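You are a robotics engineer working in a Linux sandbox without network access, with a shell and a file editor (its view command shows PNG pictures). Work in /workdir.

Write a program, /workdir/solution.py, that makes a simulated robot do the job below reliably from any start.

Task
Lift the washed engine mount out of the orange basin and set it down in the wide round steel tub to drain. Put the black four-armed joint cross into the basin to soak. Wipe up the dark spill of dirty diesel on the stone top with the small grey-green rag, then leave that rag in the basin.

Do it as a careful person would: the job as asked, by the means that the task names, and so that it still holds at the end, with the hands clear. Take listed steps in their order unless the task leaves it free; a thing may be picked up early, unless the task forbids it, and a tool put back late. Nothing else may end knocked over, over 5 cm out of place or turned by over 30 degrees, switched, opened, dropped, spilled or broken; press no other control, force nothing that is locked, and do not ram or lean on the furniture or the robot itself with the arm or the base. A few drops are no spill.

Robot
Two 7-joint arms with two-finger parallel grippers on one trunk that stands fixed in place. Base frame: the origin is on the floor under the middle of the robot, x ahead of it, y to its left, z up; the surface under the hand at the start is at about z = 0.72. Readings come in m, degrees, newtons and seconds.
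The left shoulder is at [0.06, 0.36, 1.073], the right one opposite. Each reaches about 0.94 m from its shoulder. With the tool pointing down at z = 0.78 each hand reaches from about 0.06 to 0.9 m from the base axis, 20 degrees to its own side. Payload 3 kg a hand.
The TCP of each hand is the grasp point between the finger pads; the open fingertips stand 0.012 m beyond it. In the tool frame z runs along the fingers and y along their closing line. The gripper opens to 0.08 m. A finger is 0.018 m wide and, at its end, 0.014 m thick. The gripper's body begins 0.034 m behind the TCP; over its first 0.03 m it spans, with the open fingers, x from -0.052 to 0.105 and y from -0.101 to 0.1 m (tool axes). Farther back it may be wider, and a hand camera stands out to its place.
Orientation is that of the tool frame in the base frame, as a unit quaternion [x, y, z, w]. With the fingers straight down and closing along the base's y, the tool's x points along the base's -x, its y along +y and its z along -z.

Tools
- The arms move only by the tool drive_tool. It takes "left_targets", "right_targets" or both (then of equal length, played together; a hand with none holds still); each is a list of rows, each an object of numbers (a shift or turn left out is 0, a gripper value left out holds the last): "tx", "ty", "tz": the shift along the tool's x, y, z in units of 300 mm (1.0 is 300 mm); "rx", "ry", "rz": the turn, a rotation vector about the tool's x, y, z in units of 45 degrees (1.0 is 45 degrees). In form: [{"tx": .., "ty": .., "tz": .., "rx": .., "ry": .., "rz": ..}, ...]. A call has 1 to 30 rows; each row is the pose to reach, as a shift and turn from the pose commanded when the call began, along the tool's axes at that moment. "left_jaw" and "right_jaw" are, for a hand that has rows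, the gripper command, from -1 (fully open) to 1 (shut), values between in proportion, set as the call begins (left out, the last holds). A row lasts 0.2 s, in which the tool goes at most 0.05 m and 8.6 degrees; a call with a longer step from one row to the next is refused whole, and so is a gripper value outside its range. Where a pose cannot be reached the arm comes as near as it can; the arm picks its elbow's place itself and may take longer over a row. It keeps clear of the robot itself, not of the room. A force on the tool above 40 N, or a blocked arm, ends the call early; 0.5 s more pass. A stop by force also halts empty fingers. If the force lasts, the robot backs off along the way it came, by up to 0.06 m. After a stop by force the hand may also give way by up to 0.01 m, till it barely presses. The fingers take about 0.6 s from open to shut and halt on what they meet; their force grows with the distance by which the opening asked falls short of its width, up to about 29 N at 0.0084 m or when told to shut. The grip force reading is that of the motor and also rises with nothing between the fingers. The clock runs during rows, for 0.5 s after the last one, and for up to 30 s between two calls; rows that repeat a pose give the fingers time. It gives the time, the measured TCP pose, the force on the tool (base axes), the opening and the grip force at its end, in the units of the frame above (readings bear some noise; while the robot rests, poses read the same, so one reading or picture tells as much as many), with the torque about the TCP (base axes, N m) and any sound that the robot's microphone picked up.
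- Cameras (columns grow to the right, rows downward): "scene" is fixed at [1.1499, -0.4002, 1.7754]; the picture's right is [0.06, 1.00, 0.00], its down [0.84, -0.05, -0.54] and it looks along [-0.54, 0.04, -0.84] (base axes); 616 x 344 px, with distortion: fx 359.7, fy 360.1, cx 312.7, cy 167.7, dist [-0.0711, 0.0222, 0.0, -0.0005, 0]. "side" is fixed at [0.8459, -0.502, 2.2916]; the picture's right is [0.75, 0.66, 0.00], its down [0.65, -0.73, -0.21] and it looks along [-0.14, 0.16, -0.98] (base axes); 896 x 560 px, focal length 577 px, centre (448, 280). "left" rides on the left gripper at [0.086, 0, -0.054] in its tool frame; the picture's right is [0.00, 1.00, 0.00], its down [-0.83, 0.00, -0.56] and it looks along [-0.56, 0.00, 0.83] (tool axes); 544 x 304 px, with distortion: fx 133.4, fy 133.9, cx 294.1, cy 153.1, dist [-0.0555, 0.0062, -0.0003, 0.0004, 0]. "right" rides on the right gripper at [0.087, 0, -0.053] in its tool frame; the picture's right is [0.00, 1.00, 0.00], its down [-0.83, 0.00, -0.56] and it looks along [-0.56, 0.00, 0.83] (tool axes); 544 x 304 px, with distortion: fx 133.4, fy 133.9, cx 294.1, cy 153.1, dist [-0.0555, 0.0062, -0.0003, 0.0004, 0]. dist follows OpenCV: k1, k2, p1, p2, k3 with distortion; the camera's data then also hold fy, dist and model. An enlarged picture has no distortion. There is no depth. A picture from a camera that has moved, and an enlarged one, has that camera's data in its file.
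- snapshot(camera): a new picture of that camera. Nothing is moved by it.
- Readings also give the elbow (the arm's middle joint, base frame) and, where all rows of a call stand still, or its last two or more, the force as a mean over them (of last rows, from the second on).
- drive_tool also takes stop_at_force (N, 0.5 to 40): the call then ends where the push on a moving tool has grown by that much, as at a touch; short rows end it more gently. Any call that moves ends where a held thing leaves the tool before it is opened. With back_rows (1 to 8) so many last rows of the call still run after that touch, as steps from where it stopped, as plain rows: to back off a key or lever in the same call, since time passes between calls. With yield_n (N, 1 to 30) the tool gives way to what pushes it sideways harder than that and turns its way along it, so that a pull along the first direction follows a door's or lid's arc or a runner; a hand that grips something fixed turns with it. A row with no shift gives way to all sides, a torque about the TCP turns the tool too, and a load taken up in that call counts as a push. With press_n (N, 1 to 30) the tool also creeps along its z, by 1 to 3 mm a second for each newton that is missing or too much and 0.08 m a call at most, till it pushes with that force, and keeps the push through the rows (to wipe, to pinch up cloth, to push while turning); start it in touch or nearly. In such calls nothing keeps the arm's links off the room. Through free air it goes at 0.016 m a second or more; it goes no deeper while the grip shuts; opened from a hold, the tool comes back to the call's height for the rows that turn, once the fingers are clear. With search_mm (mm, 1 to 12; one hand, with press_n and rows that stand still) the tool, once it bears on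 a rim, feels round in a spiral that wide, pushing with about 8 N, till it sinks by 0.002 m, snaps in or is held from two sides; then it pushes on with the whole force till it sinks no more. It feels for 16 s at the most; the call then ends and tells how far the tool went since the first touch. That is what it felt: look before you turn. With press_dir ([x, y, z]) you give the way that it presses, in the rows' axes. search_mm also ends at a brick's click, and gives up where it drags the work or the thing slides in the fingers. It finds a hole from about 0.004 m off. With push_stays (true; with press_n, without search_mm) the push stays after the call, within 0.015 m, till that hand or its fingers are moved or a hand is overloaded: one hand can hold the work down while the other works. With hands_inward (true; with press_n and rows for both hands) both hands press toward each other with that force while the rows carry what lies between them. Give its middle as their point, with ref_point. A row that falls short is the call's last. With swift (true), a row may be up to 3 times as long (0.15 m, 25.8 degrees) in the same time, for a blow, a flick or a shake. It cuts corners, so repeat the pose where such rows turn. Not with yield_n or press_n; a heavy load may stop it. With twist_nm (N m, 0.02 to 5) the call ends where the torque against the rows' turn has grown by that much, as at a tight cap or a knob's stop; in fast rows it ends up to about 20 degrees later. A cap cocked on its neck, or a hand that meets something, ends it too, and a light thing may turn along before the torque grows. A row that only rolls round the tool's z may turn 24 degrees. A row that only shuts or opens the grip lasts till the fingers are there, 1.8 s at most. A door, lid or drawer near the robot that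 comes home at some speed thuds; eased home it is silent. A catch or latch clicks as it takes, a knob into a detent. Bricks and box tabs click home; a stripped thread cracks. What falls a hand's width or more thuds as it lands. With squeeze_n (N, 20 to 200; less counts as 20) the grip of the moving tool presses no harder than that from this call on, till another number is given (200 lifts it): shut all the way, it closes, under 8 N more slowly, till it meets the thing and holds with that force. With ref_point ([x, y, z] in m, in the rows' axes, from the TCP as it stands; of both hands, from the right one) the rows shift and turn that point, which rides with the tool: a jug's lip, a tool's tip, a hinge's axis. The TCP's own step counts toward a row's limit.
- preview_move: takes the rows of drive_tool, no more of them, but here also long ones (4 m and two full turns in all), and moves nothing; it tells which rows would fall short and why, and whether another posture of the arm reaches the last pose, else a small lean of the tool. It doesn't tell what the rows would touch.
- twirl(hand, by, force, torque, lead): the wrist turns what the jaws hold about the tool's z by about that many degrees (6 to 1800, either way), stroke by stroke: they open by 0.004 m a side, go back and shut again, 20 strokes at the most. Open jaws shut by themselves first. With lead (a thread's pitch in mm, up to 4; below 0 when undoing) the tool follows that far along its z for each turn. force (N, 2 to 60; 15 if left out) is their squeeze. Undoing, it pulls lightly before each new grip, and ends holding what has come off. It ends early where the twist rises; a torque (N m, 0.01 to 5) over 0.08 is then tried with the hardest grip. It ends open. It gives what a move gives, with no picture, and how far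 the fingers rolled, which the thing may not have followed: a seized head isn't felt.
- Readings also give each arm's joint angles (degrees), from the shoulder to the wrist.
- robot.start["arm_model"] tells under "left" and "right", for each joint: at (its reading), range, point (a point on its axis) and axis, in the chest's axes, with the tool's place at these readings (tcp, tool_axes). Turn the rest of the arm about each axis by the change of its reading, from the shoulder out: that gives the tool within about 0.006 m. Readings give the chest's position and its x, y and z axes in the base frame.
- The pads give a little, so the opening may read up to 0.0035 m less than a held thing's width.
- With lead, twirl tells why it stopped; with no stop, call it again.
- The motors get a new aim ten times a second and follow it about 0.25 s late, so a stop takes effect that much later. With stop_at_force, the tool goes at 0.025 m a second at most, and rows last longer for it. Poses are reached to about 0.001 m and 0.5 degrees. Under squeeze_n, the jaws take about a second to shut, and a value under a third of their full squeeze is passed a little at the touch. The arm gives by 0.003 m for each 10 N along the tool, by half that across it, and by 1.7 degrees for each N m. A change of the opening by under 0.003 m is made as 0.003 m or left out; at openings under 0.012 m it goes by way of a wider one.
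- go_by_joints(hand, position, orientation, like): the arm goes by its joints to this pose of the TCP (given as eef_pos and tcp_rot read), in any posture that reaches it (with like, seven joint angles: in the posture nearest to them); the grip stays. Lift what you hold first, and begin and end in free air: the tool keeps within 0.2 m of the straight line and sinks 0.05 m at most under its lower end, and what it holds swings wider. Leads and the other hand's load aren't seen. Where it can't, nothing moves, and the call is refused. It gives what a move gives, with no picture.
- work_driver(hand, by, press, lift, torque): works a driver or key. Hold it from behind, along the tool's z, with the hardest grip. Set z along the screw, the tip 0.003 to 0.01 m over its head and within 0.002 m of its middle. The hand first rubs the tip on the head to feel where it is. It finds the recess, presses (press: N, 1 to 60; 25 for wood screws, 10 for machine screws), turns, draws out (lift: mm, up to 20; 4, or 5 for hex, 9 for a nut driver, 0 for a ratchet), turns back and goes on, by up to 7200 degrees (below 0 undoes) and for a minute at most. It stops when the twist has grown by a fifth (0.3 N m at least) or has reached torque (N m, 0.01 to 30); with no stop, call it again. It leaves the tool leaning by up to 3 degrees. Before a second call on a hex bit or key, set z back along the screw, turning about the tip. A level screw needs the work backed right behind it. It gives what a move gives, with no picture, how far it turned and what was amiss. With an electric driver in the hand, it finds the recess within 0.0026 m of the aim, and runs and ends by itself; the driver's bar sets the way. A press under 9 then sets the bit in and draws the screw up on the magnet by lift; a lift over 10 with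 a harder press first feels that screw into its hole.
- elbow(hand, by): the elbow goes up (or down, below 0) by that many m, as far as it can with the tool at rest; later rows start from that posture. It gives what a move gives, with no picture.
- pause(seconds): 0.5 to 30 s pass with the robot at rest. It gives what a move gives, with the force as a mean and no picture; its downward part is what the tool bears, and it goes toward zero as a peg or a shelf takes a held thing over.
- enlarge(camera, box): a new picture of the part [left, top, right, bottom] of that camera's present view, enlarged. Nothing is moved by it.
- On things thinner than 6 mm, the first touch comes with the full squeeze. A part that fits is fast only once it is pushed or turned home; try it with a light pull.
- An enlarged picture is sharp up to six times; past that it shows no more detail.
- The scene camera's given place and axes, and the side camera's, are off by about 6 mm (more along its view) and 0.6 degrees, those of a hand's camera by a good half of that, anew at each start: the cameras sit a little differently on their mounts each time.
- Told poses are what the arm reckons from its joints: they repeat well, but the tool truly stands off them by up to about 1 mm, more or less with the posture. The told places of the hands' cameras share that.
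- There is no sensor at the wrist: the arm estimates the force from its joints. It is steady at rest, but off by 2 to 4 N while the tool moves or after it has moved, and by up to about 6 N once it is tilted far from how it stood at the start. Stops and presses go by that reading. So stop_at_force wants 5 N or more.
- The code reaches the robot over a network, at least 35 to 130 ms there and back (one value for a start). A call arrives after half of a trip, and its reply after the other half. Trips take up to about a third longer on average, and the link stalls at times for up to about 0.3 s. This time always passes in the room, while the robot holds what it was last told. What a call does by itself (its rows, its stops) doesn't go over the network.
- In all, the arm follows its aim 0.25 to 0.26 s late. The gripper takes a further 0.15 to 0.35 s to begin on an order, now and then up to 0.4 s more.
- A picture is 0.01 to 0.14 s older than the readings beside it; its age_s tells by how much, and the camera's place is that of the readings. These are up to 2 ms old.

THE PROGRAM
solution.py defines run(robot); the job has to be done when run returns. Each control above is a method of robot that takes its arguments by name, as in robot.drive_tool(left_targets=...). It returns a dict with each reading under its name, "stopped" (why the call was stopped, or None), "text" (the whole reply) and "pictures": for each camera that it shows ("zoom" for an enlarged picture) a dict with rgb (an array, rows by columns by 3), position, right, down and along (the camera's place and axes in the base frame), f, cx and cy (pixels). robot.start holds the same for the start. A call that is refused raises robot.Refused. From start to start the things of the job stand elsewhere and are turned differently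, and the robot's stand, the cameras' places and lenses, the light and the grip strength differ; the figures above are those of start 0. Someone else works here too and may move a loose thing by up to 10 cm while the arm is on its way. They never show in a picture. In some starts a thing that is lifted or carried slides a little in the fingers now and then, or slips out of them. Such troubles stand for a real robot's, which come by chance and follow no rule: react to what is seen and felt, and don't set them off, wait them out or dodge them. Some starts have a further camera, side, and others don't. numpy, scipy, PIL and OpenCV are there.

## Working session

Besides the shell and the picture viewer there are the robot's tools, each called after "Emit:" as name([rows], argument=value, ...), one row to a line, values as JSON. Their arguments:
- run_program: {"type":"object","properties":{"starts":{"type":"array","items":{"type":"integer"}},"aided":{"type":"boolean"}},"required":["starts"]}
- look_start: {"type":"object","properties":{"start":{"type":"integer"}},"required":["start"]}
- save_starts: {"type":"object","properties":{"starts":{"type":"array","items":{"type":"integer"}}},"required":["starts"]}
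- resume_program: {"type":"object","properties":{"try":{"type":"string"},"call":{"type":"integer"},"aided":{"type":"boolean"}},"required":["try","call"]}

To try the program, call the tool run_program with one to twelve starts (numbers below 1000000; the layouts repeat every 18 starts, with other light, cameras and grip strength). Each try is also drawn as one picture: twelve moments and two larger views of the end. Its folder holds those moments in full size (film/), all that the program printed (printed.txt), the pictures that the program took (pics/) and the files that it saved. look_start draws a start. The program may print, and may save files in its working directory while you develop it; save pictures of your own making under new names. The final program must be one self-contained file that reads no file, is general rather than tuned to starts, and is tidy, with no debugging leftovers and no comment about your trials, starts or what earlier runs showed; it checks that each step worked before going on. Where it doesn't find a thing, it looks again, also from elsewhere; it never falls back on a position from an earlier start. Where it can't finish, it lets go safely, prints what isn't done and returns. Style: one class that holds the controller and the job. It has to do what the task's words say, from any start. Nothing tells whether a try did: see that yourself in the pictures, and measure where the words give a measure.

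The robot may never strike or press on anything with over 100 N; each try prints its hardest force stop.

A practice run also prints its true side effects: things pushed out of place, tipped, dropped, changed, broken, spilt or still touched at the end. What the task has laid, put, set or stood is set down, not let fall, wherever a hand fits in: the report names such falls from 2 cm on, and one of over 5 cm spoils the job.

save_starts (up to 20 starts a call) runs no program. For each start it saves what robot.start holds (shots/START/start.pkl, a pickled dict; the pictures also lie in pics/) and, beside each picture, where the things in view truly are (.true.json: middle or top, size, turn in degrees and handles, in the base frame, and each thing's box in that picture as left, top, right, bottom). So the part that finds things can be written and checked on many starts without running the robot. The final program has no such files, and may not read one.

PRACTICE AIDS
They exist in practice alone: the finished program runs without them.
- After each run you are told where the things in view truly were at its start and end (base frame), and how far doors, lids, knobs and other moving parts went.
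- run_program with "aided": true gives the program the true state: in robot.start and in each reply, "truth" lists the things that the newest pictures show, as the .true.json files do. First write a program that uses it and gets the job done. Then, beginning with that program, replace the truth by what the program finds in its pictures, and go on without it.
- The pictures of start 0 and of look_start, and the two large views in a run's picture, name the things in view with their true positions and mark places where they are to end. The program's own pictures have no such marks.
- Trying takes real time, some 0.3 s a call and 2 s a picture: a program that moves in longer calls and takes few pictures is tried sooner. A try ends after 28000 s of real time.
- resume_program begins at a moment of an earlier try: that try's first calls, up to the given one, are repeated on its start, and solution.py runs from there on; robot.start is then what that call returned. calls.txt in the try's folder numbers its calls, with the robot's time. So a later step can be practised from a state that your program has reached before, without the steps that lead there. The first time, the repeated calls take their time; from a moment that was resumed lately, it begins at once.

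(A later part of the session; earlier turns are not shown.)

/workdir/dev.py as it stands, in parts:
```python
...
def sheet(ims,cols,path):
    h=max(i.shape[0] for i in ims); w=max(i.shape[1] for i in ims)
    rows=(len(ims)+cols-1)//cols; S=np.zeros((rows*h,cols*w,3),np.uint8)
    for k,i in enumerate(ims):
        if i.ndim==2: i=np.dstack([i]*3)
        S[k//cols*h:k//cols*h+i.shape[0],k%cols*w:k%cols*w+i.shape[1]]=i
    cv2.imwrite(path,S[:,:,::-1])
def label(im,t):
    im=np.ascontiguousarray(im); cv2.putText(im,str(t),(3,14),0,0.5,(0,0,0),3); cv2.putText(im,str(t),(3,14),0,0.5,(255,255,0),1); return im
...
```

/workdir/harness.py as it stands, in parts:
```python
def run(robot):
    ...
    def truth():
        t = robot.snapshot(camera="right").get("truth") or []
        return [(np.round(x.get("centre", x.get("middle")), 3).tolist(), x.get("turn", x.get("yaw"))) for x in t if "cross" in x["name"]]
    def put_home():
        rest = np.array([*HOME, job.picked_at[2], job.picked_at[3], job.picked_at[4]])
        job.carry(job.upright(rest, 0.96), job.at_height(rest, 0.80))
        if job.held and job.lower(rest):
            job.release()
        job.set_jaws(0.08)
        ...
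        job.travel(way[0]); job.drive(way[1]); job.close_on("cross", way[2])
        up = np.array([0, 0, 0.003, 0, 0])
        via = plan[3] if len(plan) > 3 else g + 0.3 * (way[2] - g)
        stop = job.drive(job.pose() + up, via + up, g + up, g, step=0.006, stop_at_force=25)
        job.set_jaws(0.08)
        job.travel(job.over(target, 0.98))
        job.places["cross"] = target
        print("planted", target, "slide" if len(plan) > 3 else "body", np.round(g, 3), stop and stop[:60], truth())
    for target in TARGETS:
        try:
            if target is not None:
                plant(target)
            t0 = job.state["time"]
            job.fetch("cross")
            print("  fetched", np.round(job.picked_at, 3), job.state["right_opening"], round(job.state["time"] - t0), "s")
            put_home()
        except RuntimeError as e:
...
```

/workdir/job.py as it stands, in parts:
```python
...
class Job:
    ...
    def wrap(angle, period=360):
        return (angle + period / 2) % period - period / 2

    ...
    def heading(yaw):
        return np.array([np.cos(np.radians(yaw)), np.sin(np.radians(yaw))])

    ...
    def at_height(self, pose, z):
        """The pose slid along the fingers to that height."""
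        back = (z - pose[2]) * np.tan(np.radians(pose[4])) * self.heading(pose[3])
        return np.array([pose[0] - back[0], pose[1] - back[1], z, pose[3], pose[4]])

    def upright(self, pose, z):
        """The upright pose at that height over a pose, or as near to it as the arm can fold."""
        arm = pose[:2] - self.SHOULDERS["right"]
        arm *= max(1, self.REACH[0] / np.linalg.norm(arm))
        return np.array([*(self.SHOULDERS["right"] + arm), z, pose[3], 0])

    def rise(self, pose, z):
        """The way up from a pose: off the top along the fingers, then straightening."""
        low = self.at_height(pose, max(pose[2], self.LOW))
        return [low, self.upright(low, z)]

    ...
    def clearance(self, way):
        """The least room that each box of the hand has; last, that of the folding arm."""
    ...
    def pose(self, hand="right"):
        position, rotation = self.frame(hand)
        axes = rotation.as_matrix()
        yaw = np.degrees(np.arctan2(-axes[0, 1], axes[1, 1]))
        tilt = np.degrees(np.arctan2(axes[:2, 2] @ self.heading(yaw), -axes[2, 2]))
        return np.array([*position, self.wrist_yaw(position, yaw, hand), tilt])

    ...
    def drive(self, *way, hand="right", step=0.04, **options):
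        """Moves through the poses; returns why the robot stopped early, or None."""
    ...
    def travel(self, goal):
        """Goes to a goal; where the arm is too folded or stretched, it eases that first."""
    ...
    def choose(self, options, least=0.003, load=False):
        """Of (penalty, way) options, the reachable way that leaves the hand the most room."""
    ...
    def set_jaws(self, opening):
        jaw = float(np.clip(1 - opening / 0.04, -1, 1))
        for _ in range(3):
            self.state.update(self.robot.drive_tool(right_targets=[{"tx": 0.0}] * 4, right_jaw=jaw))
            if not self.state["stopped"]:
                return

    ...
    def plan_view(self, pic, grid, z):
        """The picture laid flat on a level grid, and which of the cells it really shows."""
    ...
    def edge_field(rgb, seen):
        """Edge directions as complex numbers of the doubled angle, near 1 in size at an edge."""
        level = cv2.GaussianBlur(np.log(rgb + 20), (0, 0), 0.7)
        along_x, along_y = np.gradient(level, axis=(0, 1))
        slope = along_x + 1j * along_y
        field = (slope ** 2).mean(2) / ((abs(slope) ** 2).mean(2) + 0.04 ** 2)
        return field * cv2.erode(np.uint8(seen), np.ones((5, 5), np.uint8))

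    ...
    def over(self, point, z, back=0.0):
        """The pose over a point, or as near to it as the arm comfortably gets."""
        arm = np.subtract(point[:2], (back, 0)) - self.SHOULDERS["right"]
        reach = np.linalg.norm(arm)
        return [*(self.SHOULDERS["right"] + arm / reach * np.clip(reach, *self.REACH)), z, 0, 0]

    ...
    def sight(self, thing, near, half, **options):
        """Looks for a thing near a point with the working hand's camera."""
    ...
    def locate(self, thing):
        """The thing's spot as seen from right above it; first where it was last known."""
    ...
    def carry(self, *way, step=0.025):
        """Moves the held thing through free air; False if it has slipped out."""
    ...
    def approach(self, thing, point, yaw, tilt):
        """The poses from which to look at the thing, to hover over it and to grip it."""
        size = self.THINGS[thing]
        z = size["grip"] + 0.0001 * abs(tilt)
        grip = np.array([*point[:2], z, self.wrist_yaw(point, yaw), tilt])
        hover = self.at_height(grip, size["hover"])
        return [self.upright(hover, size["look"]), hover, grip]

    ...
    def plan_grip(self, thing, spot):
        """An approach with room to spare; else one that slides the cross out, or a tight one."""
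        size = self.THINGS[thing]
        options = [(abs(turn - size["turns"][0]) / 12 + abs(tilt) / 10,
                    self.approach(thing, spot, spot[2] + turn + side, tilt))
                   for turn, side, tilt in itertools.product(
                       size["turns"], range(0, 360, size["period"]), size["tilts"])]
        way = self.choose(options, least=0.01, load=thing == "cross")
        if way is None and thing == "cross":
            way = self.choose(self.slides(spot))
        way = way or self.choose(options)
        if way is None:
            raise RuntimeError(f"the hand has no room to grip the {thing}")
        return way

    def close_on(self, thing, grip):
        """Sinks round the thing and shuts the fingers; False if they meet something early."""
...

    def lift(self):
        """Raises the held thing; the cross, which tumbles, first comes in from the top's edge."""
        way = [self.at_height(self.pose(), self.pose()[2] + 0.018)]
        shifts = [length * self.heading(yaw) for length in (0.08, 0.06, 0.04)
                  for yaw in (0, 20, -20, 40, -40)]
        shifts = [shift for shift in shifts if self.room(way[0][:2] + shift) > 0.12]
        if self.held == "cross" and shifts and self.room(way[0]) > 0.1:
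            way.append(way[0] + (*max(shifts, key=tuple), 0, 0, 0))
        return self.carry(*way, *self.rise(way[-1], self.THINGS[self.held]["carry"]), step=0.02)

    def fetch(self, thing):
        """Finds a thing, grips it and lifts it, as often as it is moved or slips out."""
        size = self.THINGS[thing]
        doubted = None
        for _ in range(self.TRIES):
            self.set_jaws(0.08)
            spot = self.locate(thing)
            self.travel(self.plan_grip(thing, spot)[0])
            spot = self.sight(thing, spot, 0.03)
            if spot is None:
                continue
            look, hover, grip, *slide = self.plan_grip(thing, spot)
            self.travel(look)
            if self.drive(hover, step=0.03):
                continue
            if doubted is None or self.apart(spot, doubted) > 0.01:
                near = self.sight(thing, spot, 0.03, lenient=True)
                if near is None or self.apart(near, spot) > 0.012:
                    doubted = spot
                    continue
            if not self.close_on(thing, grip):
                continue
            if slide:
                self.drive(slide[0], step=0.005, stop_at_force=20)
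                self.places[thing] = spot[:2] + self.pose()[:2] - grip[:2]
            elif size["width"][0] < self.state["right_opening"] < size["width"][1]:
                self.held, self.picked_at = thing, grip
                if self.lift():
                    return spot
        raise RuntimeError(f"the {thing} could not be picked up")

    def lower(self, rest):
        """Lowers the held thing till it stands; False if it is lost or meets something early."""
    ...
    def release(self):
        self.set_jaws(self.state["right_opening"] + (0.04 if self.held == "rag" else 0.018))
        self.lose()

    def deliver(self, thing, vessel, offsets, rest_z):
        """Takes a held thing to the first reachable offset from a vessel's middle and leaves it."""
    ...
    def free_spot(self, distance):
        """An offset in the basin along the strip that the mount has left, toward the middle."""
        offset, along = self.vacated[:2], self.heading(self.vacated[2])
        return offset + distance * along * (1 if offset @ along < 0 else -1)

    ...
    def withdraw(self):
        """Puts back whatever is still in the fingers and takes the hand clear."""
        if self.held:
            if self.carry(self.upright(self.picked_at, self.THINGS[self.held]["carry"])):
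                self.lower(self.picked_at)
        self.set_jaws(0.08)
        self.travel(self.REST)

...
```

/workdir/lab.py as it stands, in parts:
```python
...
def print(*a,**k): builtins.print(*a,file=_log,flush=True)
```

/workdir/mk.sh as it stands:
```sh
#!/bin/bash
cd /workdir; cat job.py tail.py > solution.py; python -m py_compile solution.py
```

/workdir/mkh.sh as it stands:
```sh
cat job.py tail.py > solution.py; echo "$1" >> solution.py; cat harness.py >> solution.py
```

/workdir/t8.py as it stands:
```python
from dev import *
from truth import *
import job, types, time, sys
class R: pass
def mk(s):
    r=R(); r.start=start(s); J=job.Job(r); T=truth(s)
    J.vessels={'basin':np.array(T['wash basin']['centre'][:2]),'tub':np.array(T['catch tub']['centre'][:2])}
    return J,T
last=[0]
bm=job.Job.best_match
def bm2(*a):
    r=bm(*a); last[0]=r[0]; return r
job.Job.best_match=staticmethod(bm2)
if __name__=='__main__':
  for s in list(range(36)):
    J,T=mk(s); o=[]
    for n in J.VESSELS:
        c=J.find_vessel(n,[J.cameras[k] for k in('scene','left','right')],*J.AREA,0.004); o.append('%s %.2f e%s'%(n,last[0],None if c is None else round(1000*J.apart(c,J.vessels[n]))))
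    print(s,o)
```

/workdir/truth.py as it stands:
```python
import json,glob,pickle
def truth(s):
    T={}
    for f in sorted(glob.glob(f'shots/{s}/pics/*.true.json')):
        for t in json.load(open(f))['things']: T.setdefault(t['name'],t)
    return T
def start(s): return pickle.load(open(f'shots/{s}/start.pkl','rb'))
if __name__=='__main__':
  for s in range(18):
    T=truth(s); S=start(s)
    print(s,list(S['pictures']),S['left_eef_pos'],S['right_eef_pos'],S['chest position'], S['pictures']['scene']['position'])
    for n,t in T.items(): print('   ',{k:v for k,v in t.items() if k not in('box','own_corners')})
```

```bash
cd /workdir && python - <<'E'
s=open('job.py').read()
def rep(a,b):
    global s
    assert s.count(a)==1,a
    s=s.replace(a,b)
rep('''        way = way or self.choose(options)
        if way is None:
            raise RuntimeError(f"the hand has no room to grip the {thing}")
        return way
''','''        return way or self.choose(options)
''')
rep('''        for _ in range(self.TRIES):
            self.set_jaws(0.08)
            spot = self.locate(thing)
            self.travel(self.plan_grip(thing, spot)[0])
            spot = self.sight(thing, spot, 0.03)
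            if spot is None:
                continue
            look, hover, grip, *slide = self.plan_grip(thing, spot)
            self.travel(look)
''','''        for _ in range(2 * self.TRIES):
            self.set_jaws(0.08)
            spot = self.locate(thing)
            way = self.plan_grip(thing, spot)
            if way:
                self.travel(way[0])
                spot = self.sight(thing, spot, 0.03)
                way = None if spot is None else self.plan_grip(thing, spot)
            if not way:
                continue
            look, hover, grip, *slide = way
            self.travel(look)
''')
rep('''            if not self.close_on(thing, grip):
''','''            if slide:
                self.set_jaws(0.05)
            if not self.close_on(thing, grip):
''')
open('job.py','w').write(s)
h=open('harness.py').read()
a=h.index('    def put_home'); b=h.index('    for target in TARGETS')
h=h[:a]+'''    def put_home(spot, yaw):
        g = job.picked_at
        rest = np.array([*HOME, g[2], g[3] + job.wrap(yaw - spot[2], 90), 0])
        job.carry(job.upright(rest, 0.96))
        rest[4] = g[4]
        assert job.clearance([job.at_height(rest, 0.8), rest])[1:].min() > 0.01, rest
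        job.carry(job.at_height(rest, 0.80))
        if job.held and job.lower(rest):
            job.release()
        job.set_jaws(0.08)
    def plant(target):
        spot = job.locate("cross")
        target = np.array(target, float)
        job.travel(job.over(target, 0.98))
        plan = job.plan_grip("cross", target)
        if plan is None:
            print("no plan for", target); return
        g = plan[2]
        way = job.approach("cross", spot[:2] + g[:2] - target[:2], g[3], g[4])
        up = np.array([0, 0, 0.003, 0, 0])
        via = plan[3] if len(plan) > 3 else g + 0.3 * (way[2] - g)
        room = job.clearance([*way, via, g])[1:-1].min()
        if room < 0.002:
            print("harness has no room", target, room); return
        job.travel(way[0]); job.drive(way[1]); job.set_jaws(0.05 if len(plan) > 3 else 0.08); job.close_on("cross", way[2])
        stop = job.drive(job.pose() + up, via + up, g + up, g, step=0.006, stop_at_force=10)
        job.set_jaws(0.08)
        job.travel(job.over(target, 0.98))
        job.places["cross"] = target
        print("planted", target, "slide" if len(plan) > 3 else "body", np.round(g, 3), stop and stop[:60], truth())
    for k, target in enumerate(TARGETS):
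        try:
            if target is not None:
                plant(target)
            t0 = job.state["time"]
            spot = job.fetch("cross")
            print("  fetched", np.round(job.picked_at, 3), job.state["right_opening"], round(job.state["time"] - t0), "s", truth())
            if k + 1 < len(TARGETS):
                put_home(spot, TARGETS[k + 1][2])
        except RuntimeError as e:
            print("  FAILED", e, truth()); job.set_jaws(0.08); break
    if job.held: print(job.deliver("cross", "basin", [job.free_spot(-0.012)], 0.741))
    job.withdraw()
'''
h=h.replace('''for x in t if "cross" in x["name"]]''','''for x in t if "cross" in x["name"] or "basin" in x["name"]]''').replace('t = robot.snapshot(camera="right").get("truth") or []','t = (robot.snapshot(camera="right").get("truth") or [])').replace('np.round(x.get("centre", x.get("middle")), 3).tolist()','np.round(x.get("centre", x.get("middle"))[:2], 3).tolist()')
open('harness.py','w').write(h)
E
sh mkh.sh "BASIN,TUB,FIRST,START,HOME=(0.57,-0.522),(0.7,-0.132),(0.34,-0.332),(0.384,-0.388),(0.38,-0.20)
TARGETS=[None,(0.377,-0.405,30.7),(0.404,-0.397,37.7),(0.275,-0.36,10),(0.275,-0.30,50),(0.41,-0.34,20),(0.30,-0.41,60),(0.358,-0.43,20),(0.36,-0.42,65)]"
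```

```text
(no output)
```

Emit:
resume_program(try="027_start3002", call=51, aided=true)

```text
start 3002: the program ran to its end; ended at 1117 s after 594 calls; force stops 0; side effects: none; picture: runs/033_start3002/film.png
truly, at the start (base frame, m): engine mount middle [0.617, -0.519, 0.793], turned 120.0 degrees; catch tub middle [0.7, -0.132, 0.76], turned -90.0 degrees; universal joint cross middle [0.34, -0.332, 0.733], turned -90.0 degrees; wash basin middle [0.57, -0.522, 0.789], turned -90.0 degrees; small rag middle [0.422, -0.025, 0.729], its own corners [[0.389, -0.065, 0.72], [0.391, -0.065, 0.72], [0.39, -0.066, 0.723], [0.39, -0.062, 0.728]], 23% lying open; stud nut middle [0.61, -0.482, 0.832], turned 120.0 degrees; emery paper middle [0.507, -0.495, 0.734], its own corners [[0.501, -0.524, 0.724], [0.538, -0.491, 0.724], [0.512, -0.465, 0.724], [0.475, -0.498, 0.73]], 82% lying open; stud nut middle [0.646, -0.544, 0.832], turned 120.0 degrees; wash rag middle [0.529, -0.613, 0.733], its own corners [[0.5, -0.64, 0.75], [0.561, -0.643, 0.741], [0.559, -0.583, 0.724], [0.497, -0.582, 0.729]], 95% lying open
truly, at the end (base frame, m): engine mount middle [0.7, -0.118, 0.793], turned 180.0 degrees; catch tub middle [0.7, -0.132, 0.76], turned -90.0 degrees; universal joint cross middle [0.622, -0.529, 0.737], turned -135.0 degrees; wash basin middle [0.57, -0.522, 0.789], turned -90.0 degrees; small rag middle [0.422, -0.025, 0.729], its own corners [[0.389, -0.065, 0.72], [0.391, -0.065, 0.72], [0.39, -0.066, 0.723], [0.39, -0.062, 0.728]], 23% lying open; pebble middle [0.484, 0.621, 0.952], turned 42.0 degrees; emery paper middle [0.507, -0.495, 0.734], its own corners [[0.501, -0.524, 0.724], [0.538, -0.491, 0.724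], [0.512, -0.465, 0.724], [0.475, -0.498, 0.73]], 82% lying open
  fetched [  0.375  -0.336   0.739 -42.     20.   ] 0.0556 82 s [([0.361, -0.32], -84.0), ([0.57, -0.522], -90.0)]
planted [ 0.377 -0.405 30.7  ] slide [  0.354  -0.366   0.739 -59.3    20.   ] None [([0.378, -0.405], -59.0), ([0.57, -0.522], -90.0)]
  fetched [  0.359  -0.351   0.738 -27.     10.   ] 0.0556 61 s [([0.354, -0.343], -66.0), ([0.57, -0.522], -90.0)]
planted [ 0.404 -0.397 37.7  ] slide [  0.373  -0.357   0.739 -52.3    20.   ] None [([0.405, -0.396], -52.0), ([0.57, -0.522], -90.0)]
  fetched [  0.39   -0.296   0.738 -35.     10.   ] 0.0496 105 s [([0.38, -0.289], 100.0), ([0.57, -0.522], -90.0)]
planted [ 0.275 -0.36  10.   ] body [  0.275  -0.36    0.739 -35.    -20.   ] stopped in row 4 (right hand): the force on the tool changed [([0.274, -0.354], 100.0), ([0.57, -0.522], -90.0)]
  fetched [  0.27   -0.359   0.739 -35.    -20.   ] 0.0592 39 s [([0.345, -0.375], 98.0), ([0.57, -0.522], -90.0)]
planted [ 0.275 -0.3   50.   ] body [  0.275  -0.3     0.739   5.    -20.   ] None [([0.279, -0.299], 142.0), ([0.57, -0.522], -90.0)]
  fetched [  0.276  -0.304   0.739  -7.    -20.   ] 0.0556 19 s [([0.363, -0.252], 134.0), ([0.57, -0.522], -90.0)]
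planted [ 0.41 -0.34 20.  ] slide [  0.395  -0.298   0.738 -70.     10.   ] None [([0.41, -0.339], 110.0), ([0.57, -0.522], -90.0)]
  fetched [  0.372  -0.295   0.738 -25.     10.   ] 0.0496 63 s [([0.361, -0.291], 110.0), ([0.57, -0.522], -90.0)]
planted [ 0.3  -0.41 60.  ] slide [  0.256  -0.384   0.739 -30.    -20.   ] None [([0.303, -0.407], 156.0), ([0.57, -0.522], -90.0)]
  fetched [  0.337  -0.383   0.738 -58.     10.   ] 0.0552 112 s [([0.338, -0.378], 162.0), ([0.57, -0.522], -90.0)]
planted [ 0.358 -0.43  20.   ] slide [  0.341  -0.382   0.739 -70.     20.   ] None [([0.358, -0.43], 110.0), ([0.57, -0.522], -90.0)]
  fetched [  0.38   -0.314   0.739 -83.     20.   ] 0.056 90 s [([0.376, -0.296], 138.0), ([0.57, -0.522], -90.0)]
planted [ 0.36 -0.42 65.  ] slide [  0.314  -0.398   0.737 -25.      0.   ] None [([0.364, -0.417], 160.0), ([0.57, -0.522], -90.0)]
  fetched [  0.34   -0.362   0.738 -55.     10.   ] 0.0552 67 s [([0.345, -0.353], 175.0), ([0.57, -0.522], -90.0)]
True
```

```bash
cd /workdir && cp job.py job_v033.py && cat > te.py <<'E'
from t8 import *
ims=[]
for s in list(range(36)):
    J,T=mk(s); off=T['small rag']['centre'][0]-0.422
    grid=J.grid((0.32,-0.35),(0.2,0.3),0.004); o=[]
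    for cam in ('scene','left','right'):
        rgb,seen=J.plan_view(J.cameras[cam],grid,0.72)
        f=J.edge_field(rgb,seen).real.mean(1); xs=grid[:,0,0]-off
        pk=[(round(xs[i],3),round(f[i],2)) for i in range(1,len(f)-1) if f[i]>0.25 and f[i]>=f[i-1] and f[i]>=f[i+1]]
        o.append(cam[0]+' '+' '.join('%.3f:%.2f'%p for p in pk))
        if s<8: ims.append(label(rgb.astype(np.uint8)*seen[...,None].astype(np.uint8),f'{s}{cam}'))
    print(s,round(off,2),' | '.join(o))
sheet(ims,6,'v/a.png')
E
python te.py
```

```text
0 0.05 s 0.094:0.61 0.154:0.63 0.250:0.59 0.354:0.33 0.370:0.33 | l 0.250:0.58 0.354:0.42 0.370:0.60 | r 0.126:0.39 0.246:0.59 0.354:0.46 0.366:0.56
1 0.0 s 0.168:0.55 0.236:0.76 0.276:0.49 | l 0.360:0.44 0.372:0.55 | r 0.152:0.67 0.164:0.60 0.244:0.68 0.352:0.40 0.364:0.55
2 0.05 s 0.118:0.63 0.226:0.73 | l 0.250:0.62 0.354:0.50 0.366:0.42 | r 0.074:0.42 0.114:0.69 0.138:0.71 0.170:0.41 0.198:0.33 0.230:0.57 0.246:0.86 0.346:0.45 0.354:0.43 0.362:0.42
3 0.0 s 0.200:0.65 | l 0.356:0.49 0.368:0.49 | r 0.176:0.30 0.248:0.69 0.352:0.45 0.364:0.45
4 0.1 s 0.052:0.51 0.108:0.63 0.260:0.61 0.376:0.31 | l 0.060:0.43 0.068:0.69 0.208:0.46 0.228:0.31 0.248:0.68 0.356:0.41 0.368:0.55 | r 0.056:0.55 0.068:0.66 0.228:0.60 0.256:0.60 0.360:0.43 0.372:0.55
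5 0.0 s 0.156:0.63 0.224:0.75 0.268:0.29 | l 0.364:0.29 | r 0.176:0.60 0.252:0.57 0.352:0.49 0.368:0.43 0.376:0.26 0.388:0.28 0.408:0.30
6 0.0 s 0.152:0.60 0.184:0.63 0.252:0.72 0.356:0.36 0.372:0.26 0.480:0.30 0.492:0.30 | l 0.356:0.37 0.372:0.34 | r 0.152:0.64 0.164:0.66 0.248:0.76 0.352:0.36 0.368:0.31
7 0.0 s 0.140:0.55 0.204:0.61 0.252:0.48 0.352:0.42 0.372:0.50 | l 0.376:0.57 0.456:0.25 | r 0.256:0.61 0.360:0.55 0.372:0.60 0.512:0.30
8 0.05 s 0.102:0.55 0.170:0.63 0.262:0.43 0.382:0.27 | l 0.250:0.58 0.358:0.44 0.366:0.56 | r 0.118:0.66 0.182:0.66 0.206:0.41 0.242:0.70 0.254:0.87 0.362:0.44 0.374:0.52
9 0.1 s 0.096:0.56 0.260:0.70 0.372:0.37 | l 0.252:0.50 0.352:0.26 0.368:0.46 | r 0.252:0.65 0.356:0.30 0.368:0.45
10 0.0 s 0.148:0.46 0.192:0.65 0.252:0.62 0.300:0.25 0.368:0.28 | l 0.160:0.64 0.168:0.70 0.252:0.64 0.356:0.29 0.368:0.44 | r 0.248:0.63 0.352:0.48 0.368:0.54
11 0.0 s 0.140:0.60 0.200:0.69 0.248:0.47 | l 0.352:0.44 0.364:0.42 | r 0.176:0.60 0.252:0.71 0.356:0.50 0.368:0.46
12 0.0 s 0.160:0.43 0.260:0.54 | l 0.360:0.56 0.368:0.59 | r 0.160:0.63 0.172:0.59 0.252:0.70 0.356:0.48 0.368:0.59 0.400:0.27
13 0.05 s 0.098:0.60 0.146:0.67 0.250:0.72 0.302:0.36 0.358:0.28 0.370:0.33 | l 0.254:0.71 0.358:0.47 0.370:0.48 | r 0.250:0.66 0.354:0.44 0.370:0.55
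14 0.0 s 0.144:0.68 0.188:0.68 0.248:0.49 0.292:0.35 | l  | r 0.160:0.60 0.168:0.60 0.248:0.54 0.352:0.40 0.368:0.39 0.400:0.26 0.412:0.34
15 0.0 s 0.156:0.61 0.192:0.54 0.256:0.81 0.360:0.34 0.372:0.49 0.456:0.29 0.464:0.34 | l 0.244:0.67 0.348:0.48 0.360:0.55 0.512:0.26 | r 0.160:0.66 0.200:0.72 0.220:0.44 0.236:0.79 0.248:0.92 0.352:0.36 0.364:0.57
16 0.0 s 0.132:0.61 0.176:0.66 0.240:0.59 0.344:0.29 0.356:0.44 0.404:0.32 0.420:0.35 0.480:0.28 | l 0.252:0.53 0.352:0.32 0.368:0.43 | r 0.252:0.60 0.352:0.35 0.368:0.48 0.508:0.32
17 0.0 s 0.200:0.35 0.248:0.46 0.352:0.29 0.364:0.30 | l 0.248:0.58 0.352:0.37 0.364:0.39 | r 0.180:0.56 0.252:0.77 0.352:0.34 0.368:0.44
18 0.05 s 0.122:0.59 0.162:0.69 0.270:0.69 0.374:0.37 0.386:0.57 0.402:0.31 | l 0.362:0.45 0.374:0.59 0.430:0.25 0.450:0.28 | r 0.122:0.62 0.250:0.59 0.358:0.41 0.370:0.56
19 0.0 s 0.196:0.30 0.216:0.29 0.260:0.68 0.308:0.28 0.376:0.35 | l 0.248:0.60 0.352:0.43 0.368:0.49 | r 0.252:0.68 0.356:0.45 0.372:0.56
20 0.05 s 0.086:0.51 0.154:0.61 0.246:0.54 | l 0.246:0.62 0.350:0.47 0.362:0.40 | r 0.106:0.66 0.118:0.61 0.250:0.64 0.354:0.48 0.370:0.41
21 0.0 s 0.140:0.52 0.204:0.69 0.248:0.59 0.496:0.27 | l 0.368:0.48 | r 0.160:0.60 0.252:0.74 0.356:0.45 0.368:0.45
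22 0.1 s 0.056:0.60 0.100:0.59 0.256:0.52 0.372:0.28 | l 0.252:0.53 0.360:0.45 0.372:0.52 | r 0.068:0.60 0.232:0.66 0.244:0.58 0.348:0.41 0.360:0.51
23 0.0 s 0.144:0.35 0.188:0.44 0.240:0.60 0.276:0.28 0.292:0.29 | l 0.244:0.46 0.348:0.42 0.364:0.37 | r 0.248:0.67 0.352:0.49 0.368:0.46
24 0.0 s 0.184:0.27 0.252:0.53 0.356:0.29 0.484:0.27 0.496:0.33 | l 0.160:0.65 0.168:0.65 0.252:0.63 0.352:0.40 0.368:0.29 | r 0.252:0.70 0.356:0.38 0.372:0.38
25 0.0 s 0.148:0.72 0.192:0.70 0.252:0.42 0.356:0.58 0.368:0.58 | l 0.248:0.39 0.352:0.56 0.364:0.56 0.500:0.29 | r 0.248:0.65 0.352:0.55 0.364:0.54 0.508:0.33
26 0.05 s 0.098:0.61 0.122:0.60 0.246:0.52 0.350:0.46 0.362:0.58 0.414:0.30 0.426:0.34 | l 0.350:0.54 0.362:0.65 0.442:0.29 | r 0.254:0.62 0.358:0.50 0.370:0.64
27 0.1 s 0.048:0.56 0.084:0.64 0.248:0.71 0.364:0.39 0.412:0.28 | l 0.248:0.63 0.352:0.27 0.368:0.42 | r 0.076:0.49 0.196:0.65 0.216:0.37 0.256:0.83 0.360:0.26 0.376:0.44
28 0.0 s 0.160:0.41 0.208:0.71 0.264:0.61 0.380:0.32 | l 0.160:0.63 0.168:0.70 0.252:0.65 0.356:0.33 0.368:0.53 | r 0.244:0.71 0.348:0.45 0.364:0.55
29 0.0 s 0.124:0.50 0.200:0.71 0.240:0.26 | l 0.256:0.61 0.360:0.45 0.372:0.44 | r 0.152:0.61 0.164:0.61 0.244:0.71 0.352:0.49 0.364:0.45 0.384:0.26 0.412:0.35 0.444:0.30
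30 0.0 s 0.168:0.62 0.236:0.76 0.280:0.62 0.396:0.32 | l 0.356:0.52 0.368:0.67 | r 0.248:0.68 0.356:0.54 0.368:0.63 0.396:0.25
31 0.05 s 0.126:0.61 0.230:0.76 | l 0.246:0.67 0.350:0.44 0.366:0.52 | r 0.246:0.66 0.350:0.48 0.362:0.56 0.394:0.27
32 0.0 s 0.204:0.49 0.264:0.52 | l 0.352:0.33 0.368:0.31 | r 0.248:0.68 0.352:0.39 0.360:0.36 0.372:0.46
33 0.0 s 0.128:0.52 0.204:0.32 0.220:0.68 0.248:0.43 0.308:0.29 0.356:0.29 0.368:0.28 | l  | r 0.256:0.64 0.360:0.44 0.372:0.56
34 0.0 s 0.132:0.59 0.188:0.61 0.240:0.58 0.344:0.30 0.356:0.35 0.408:0.29 | l  | r 0.248:0.73 0.352:0.34 0.368:0.48
35 0.0 s 0.156:0.59 0.204:0.67 0.260:0.61 0.292:0.25 | l 0.156:0.64 0.168:0.68 0.248:0.66 0.352:0.33 0.364:0.36 | r 0.160:0.59 0.172:0.58 0.252:0.75 0.356:0.40 0.368:0.39
```

View /workdir/v/a.png

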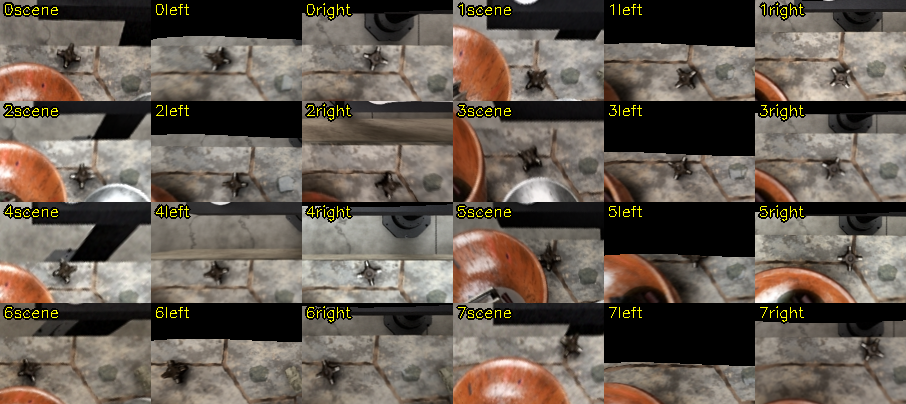

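```bash
cd /workdir && python - <<'E'
s=open('job.py').read()
a=s.index('    def lift(self'); b=s.index('    def fetch(')
s=s[:a]+'''    def lift(self):
        """Raises the held thing; the cross, which tumbles, first comes in from the top's edge."""
        start = end = self.at_height(self.pose(), self.pose()[2] + 0.018)
        if self.held == "cross":
            ends = [start + (*(length * self.heading(yaw)), 0, 0, 0)
                    for length in (0.10, 0.07, 0.04) for yaw in range(-60, 61, 20)]
            ends = [pose for pose in ends
                    if self.room(pose) > 0.1 and self.clearance([start, pose])[1:].min() > 0.005]
            end = max(ends, key=tuple, default=start)
        return self.carry(start, end, *self.rise(end, self.THINGS[self.held]["carry"]), step=0.02)

'''+s[b:]
open('job.py','w').write(s)
E
awk 'length>100' job.py; cat > tl.py <<'E'
from t8 import *
for s in range(18):
    J,T=mk(s); c=T['universal joint cross']; edge=T['small rag']['centre'][0]-0.172
    spot=np.array([*c['centre'][:2],c.get('turn',c.get('yaw',0))%90])
    here=np.array(J.over(spot,0.98),float); J.pose=lambda hand='right':here; J.reachable=lambda w:True
    w=J.plan_grip('cross',spot); here=w[2]; J.held='cross'; J.carry=lambda *way,**k: way
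    way=J.lift(); print(s,len(w),np.round(w[2],3),'edge %.3f -> %.3f'%(spot[0]-edge,way[1][0]-edge),'room %.3f -> %.3f'%(J.room(spot),J.room(way[1])),J.clearance(way).round(3))
E
python tl.py; ./mk.sh
```

```text
0 3 [ 0.352 -0.368  0.737 28.     0.   ] edge 0.052 -> 0.129 room 0.151 -> 0.120 [0.071 0.065 0.016 0.069 0.069 0.084 0.052]
1 3 [ 0.428 -0.315  0.737 -5.     0.   ] edge 0.178 -> 0.232 room 0.143 -> 0.109 [0.057 0.064 0.015 0.069 0.057 0.08  0.131]
2 3 [ 0.451 -0.314  0.737 45.     0.   ] edge 0.151 -> 0.151 room 0.091 -> 0.091 [0.043 0.068 0.037 0.069 0.035 0.068 0.154]
3 3 [ 0.388 -0.344  0.737 20.     0.   ] edge 0.138 -> 0.192 room 0.144 -> 0.105 [0.061 0.089 0.04  0.069 0.049 0.078 0.088]
4 3 [  0.396  -0.384   0.737 -31.      0.   ] edge 0.046 -> 0.146 room 0.190 -> 0.132 [0.08  0.084 0.035 0.069 0.069 0.082 0.097]
5 3 [  0.34   -0.273   0.738 -45.     10.   ] edge 0.090 -> 0.138 room 0.078 -> 0.113 [0.076 0.103 0.065 0.051 0.041 0.053 0.037]
6 3 [  0.39   -0.54    0.737 -24.      0.   ] edge 0.140 -> 0.140 room 0.108 -> 0.108 [0.066 0.094 0.069 0.069 0.052 0.061 0.136]
7 3 [ 0.301 -0.194  0.737 15.     0.   ] edge 0.051 -> 0.151 room 0.240 -> 0.165 [0.113 0.112 0.064 0.069 0.069 0.125 0.053]
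8 3 [ 0.354 -0.286  0.737  3.     0.   ] edge 0.054 -> 0.148 room 0.177 -> 0.117 [0.064 0.075 0.034 0.069 0.069 0.07  0.063]
9 3 [ 0.426 -0.53   0.737 -4.     0.   ] edge 0.076 -> 0.126 room 0.116 -> 0.105 [0.054 0.074 0.043 0.069 0.05  0.055 0.164]
10 3 [  0.34   -0.469   0.737 -45.      0.   ] edge 0.090 -> 0.140 room 0.078 -> 0.110 [0.066 0.086 0.038 0.069 0.022 0.032 0.06 ]
11 3 [  0.364  -0.239   0.737 -32.      0.   ] edge 0.114 -> 0.191 room 0.154 -> 0.105 [0.052 0.069 0.036 0.069 0.054 0.077 0.087]
12 3 [  0.455  -0.287   0.737 -73.      0.   ] edge 0.205 -> 0.205 room 0.114 -> 0.114 [0.075 0.083 0.034 0.069 0.058 0.068 0.162]
13 3 [ 0.485 -0.267  0.737 23.     0.   ] edge 0.185 -> 0.205 room 0.114 -> 0.103 [0.064 0.052 0.007 0.069 0.048 0.079 0.195]
14 3 [  0.34   -0.332   0.737 -45.      0.   ] edge 0.090 -> 0.140 room 0.078 -> 0.110 [0.066 0.094 0.048 0.069 0.022 0.032 0.041]
15 3 [  0.328  -0.387   0.737 -24.      0.   ] edge 0.078 -> 0.155 room 0.162 -> 0.110 [0.072 0.101 0.069 0.069 0.055 0.065 0.029]
16 3 [ 0.358 -0.508  0.737 11.     0.   ] edge 0.108 -> 0.158 room 0.122 -> 0.103 [0.049 0.063 0.026 0.069 0.053 0.054 0.093]
17 3 [ 0.341 -0.334  0.737 31.     0.   ] edge 0.091 -> 0.191 room 0.168 -> 0.119 [0.077 0.062 0.015 0.069 0.069 0.093 0.042]
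```

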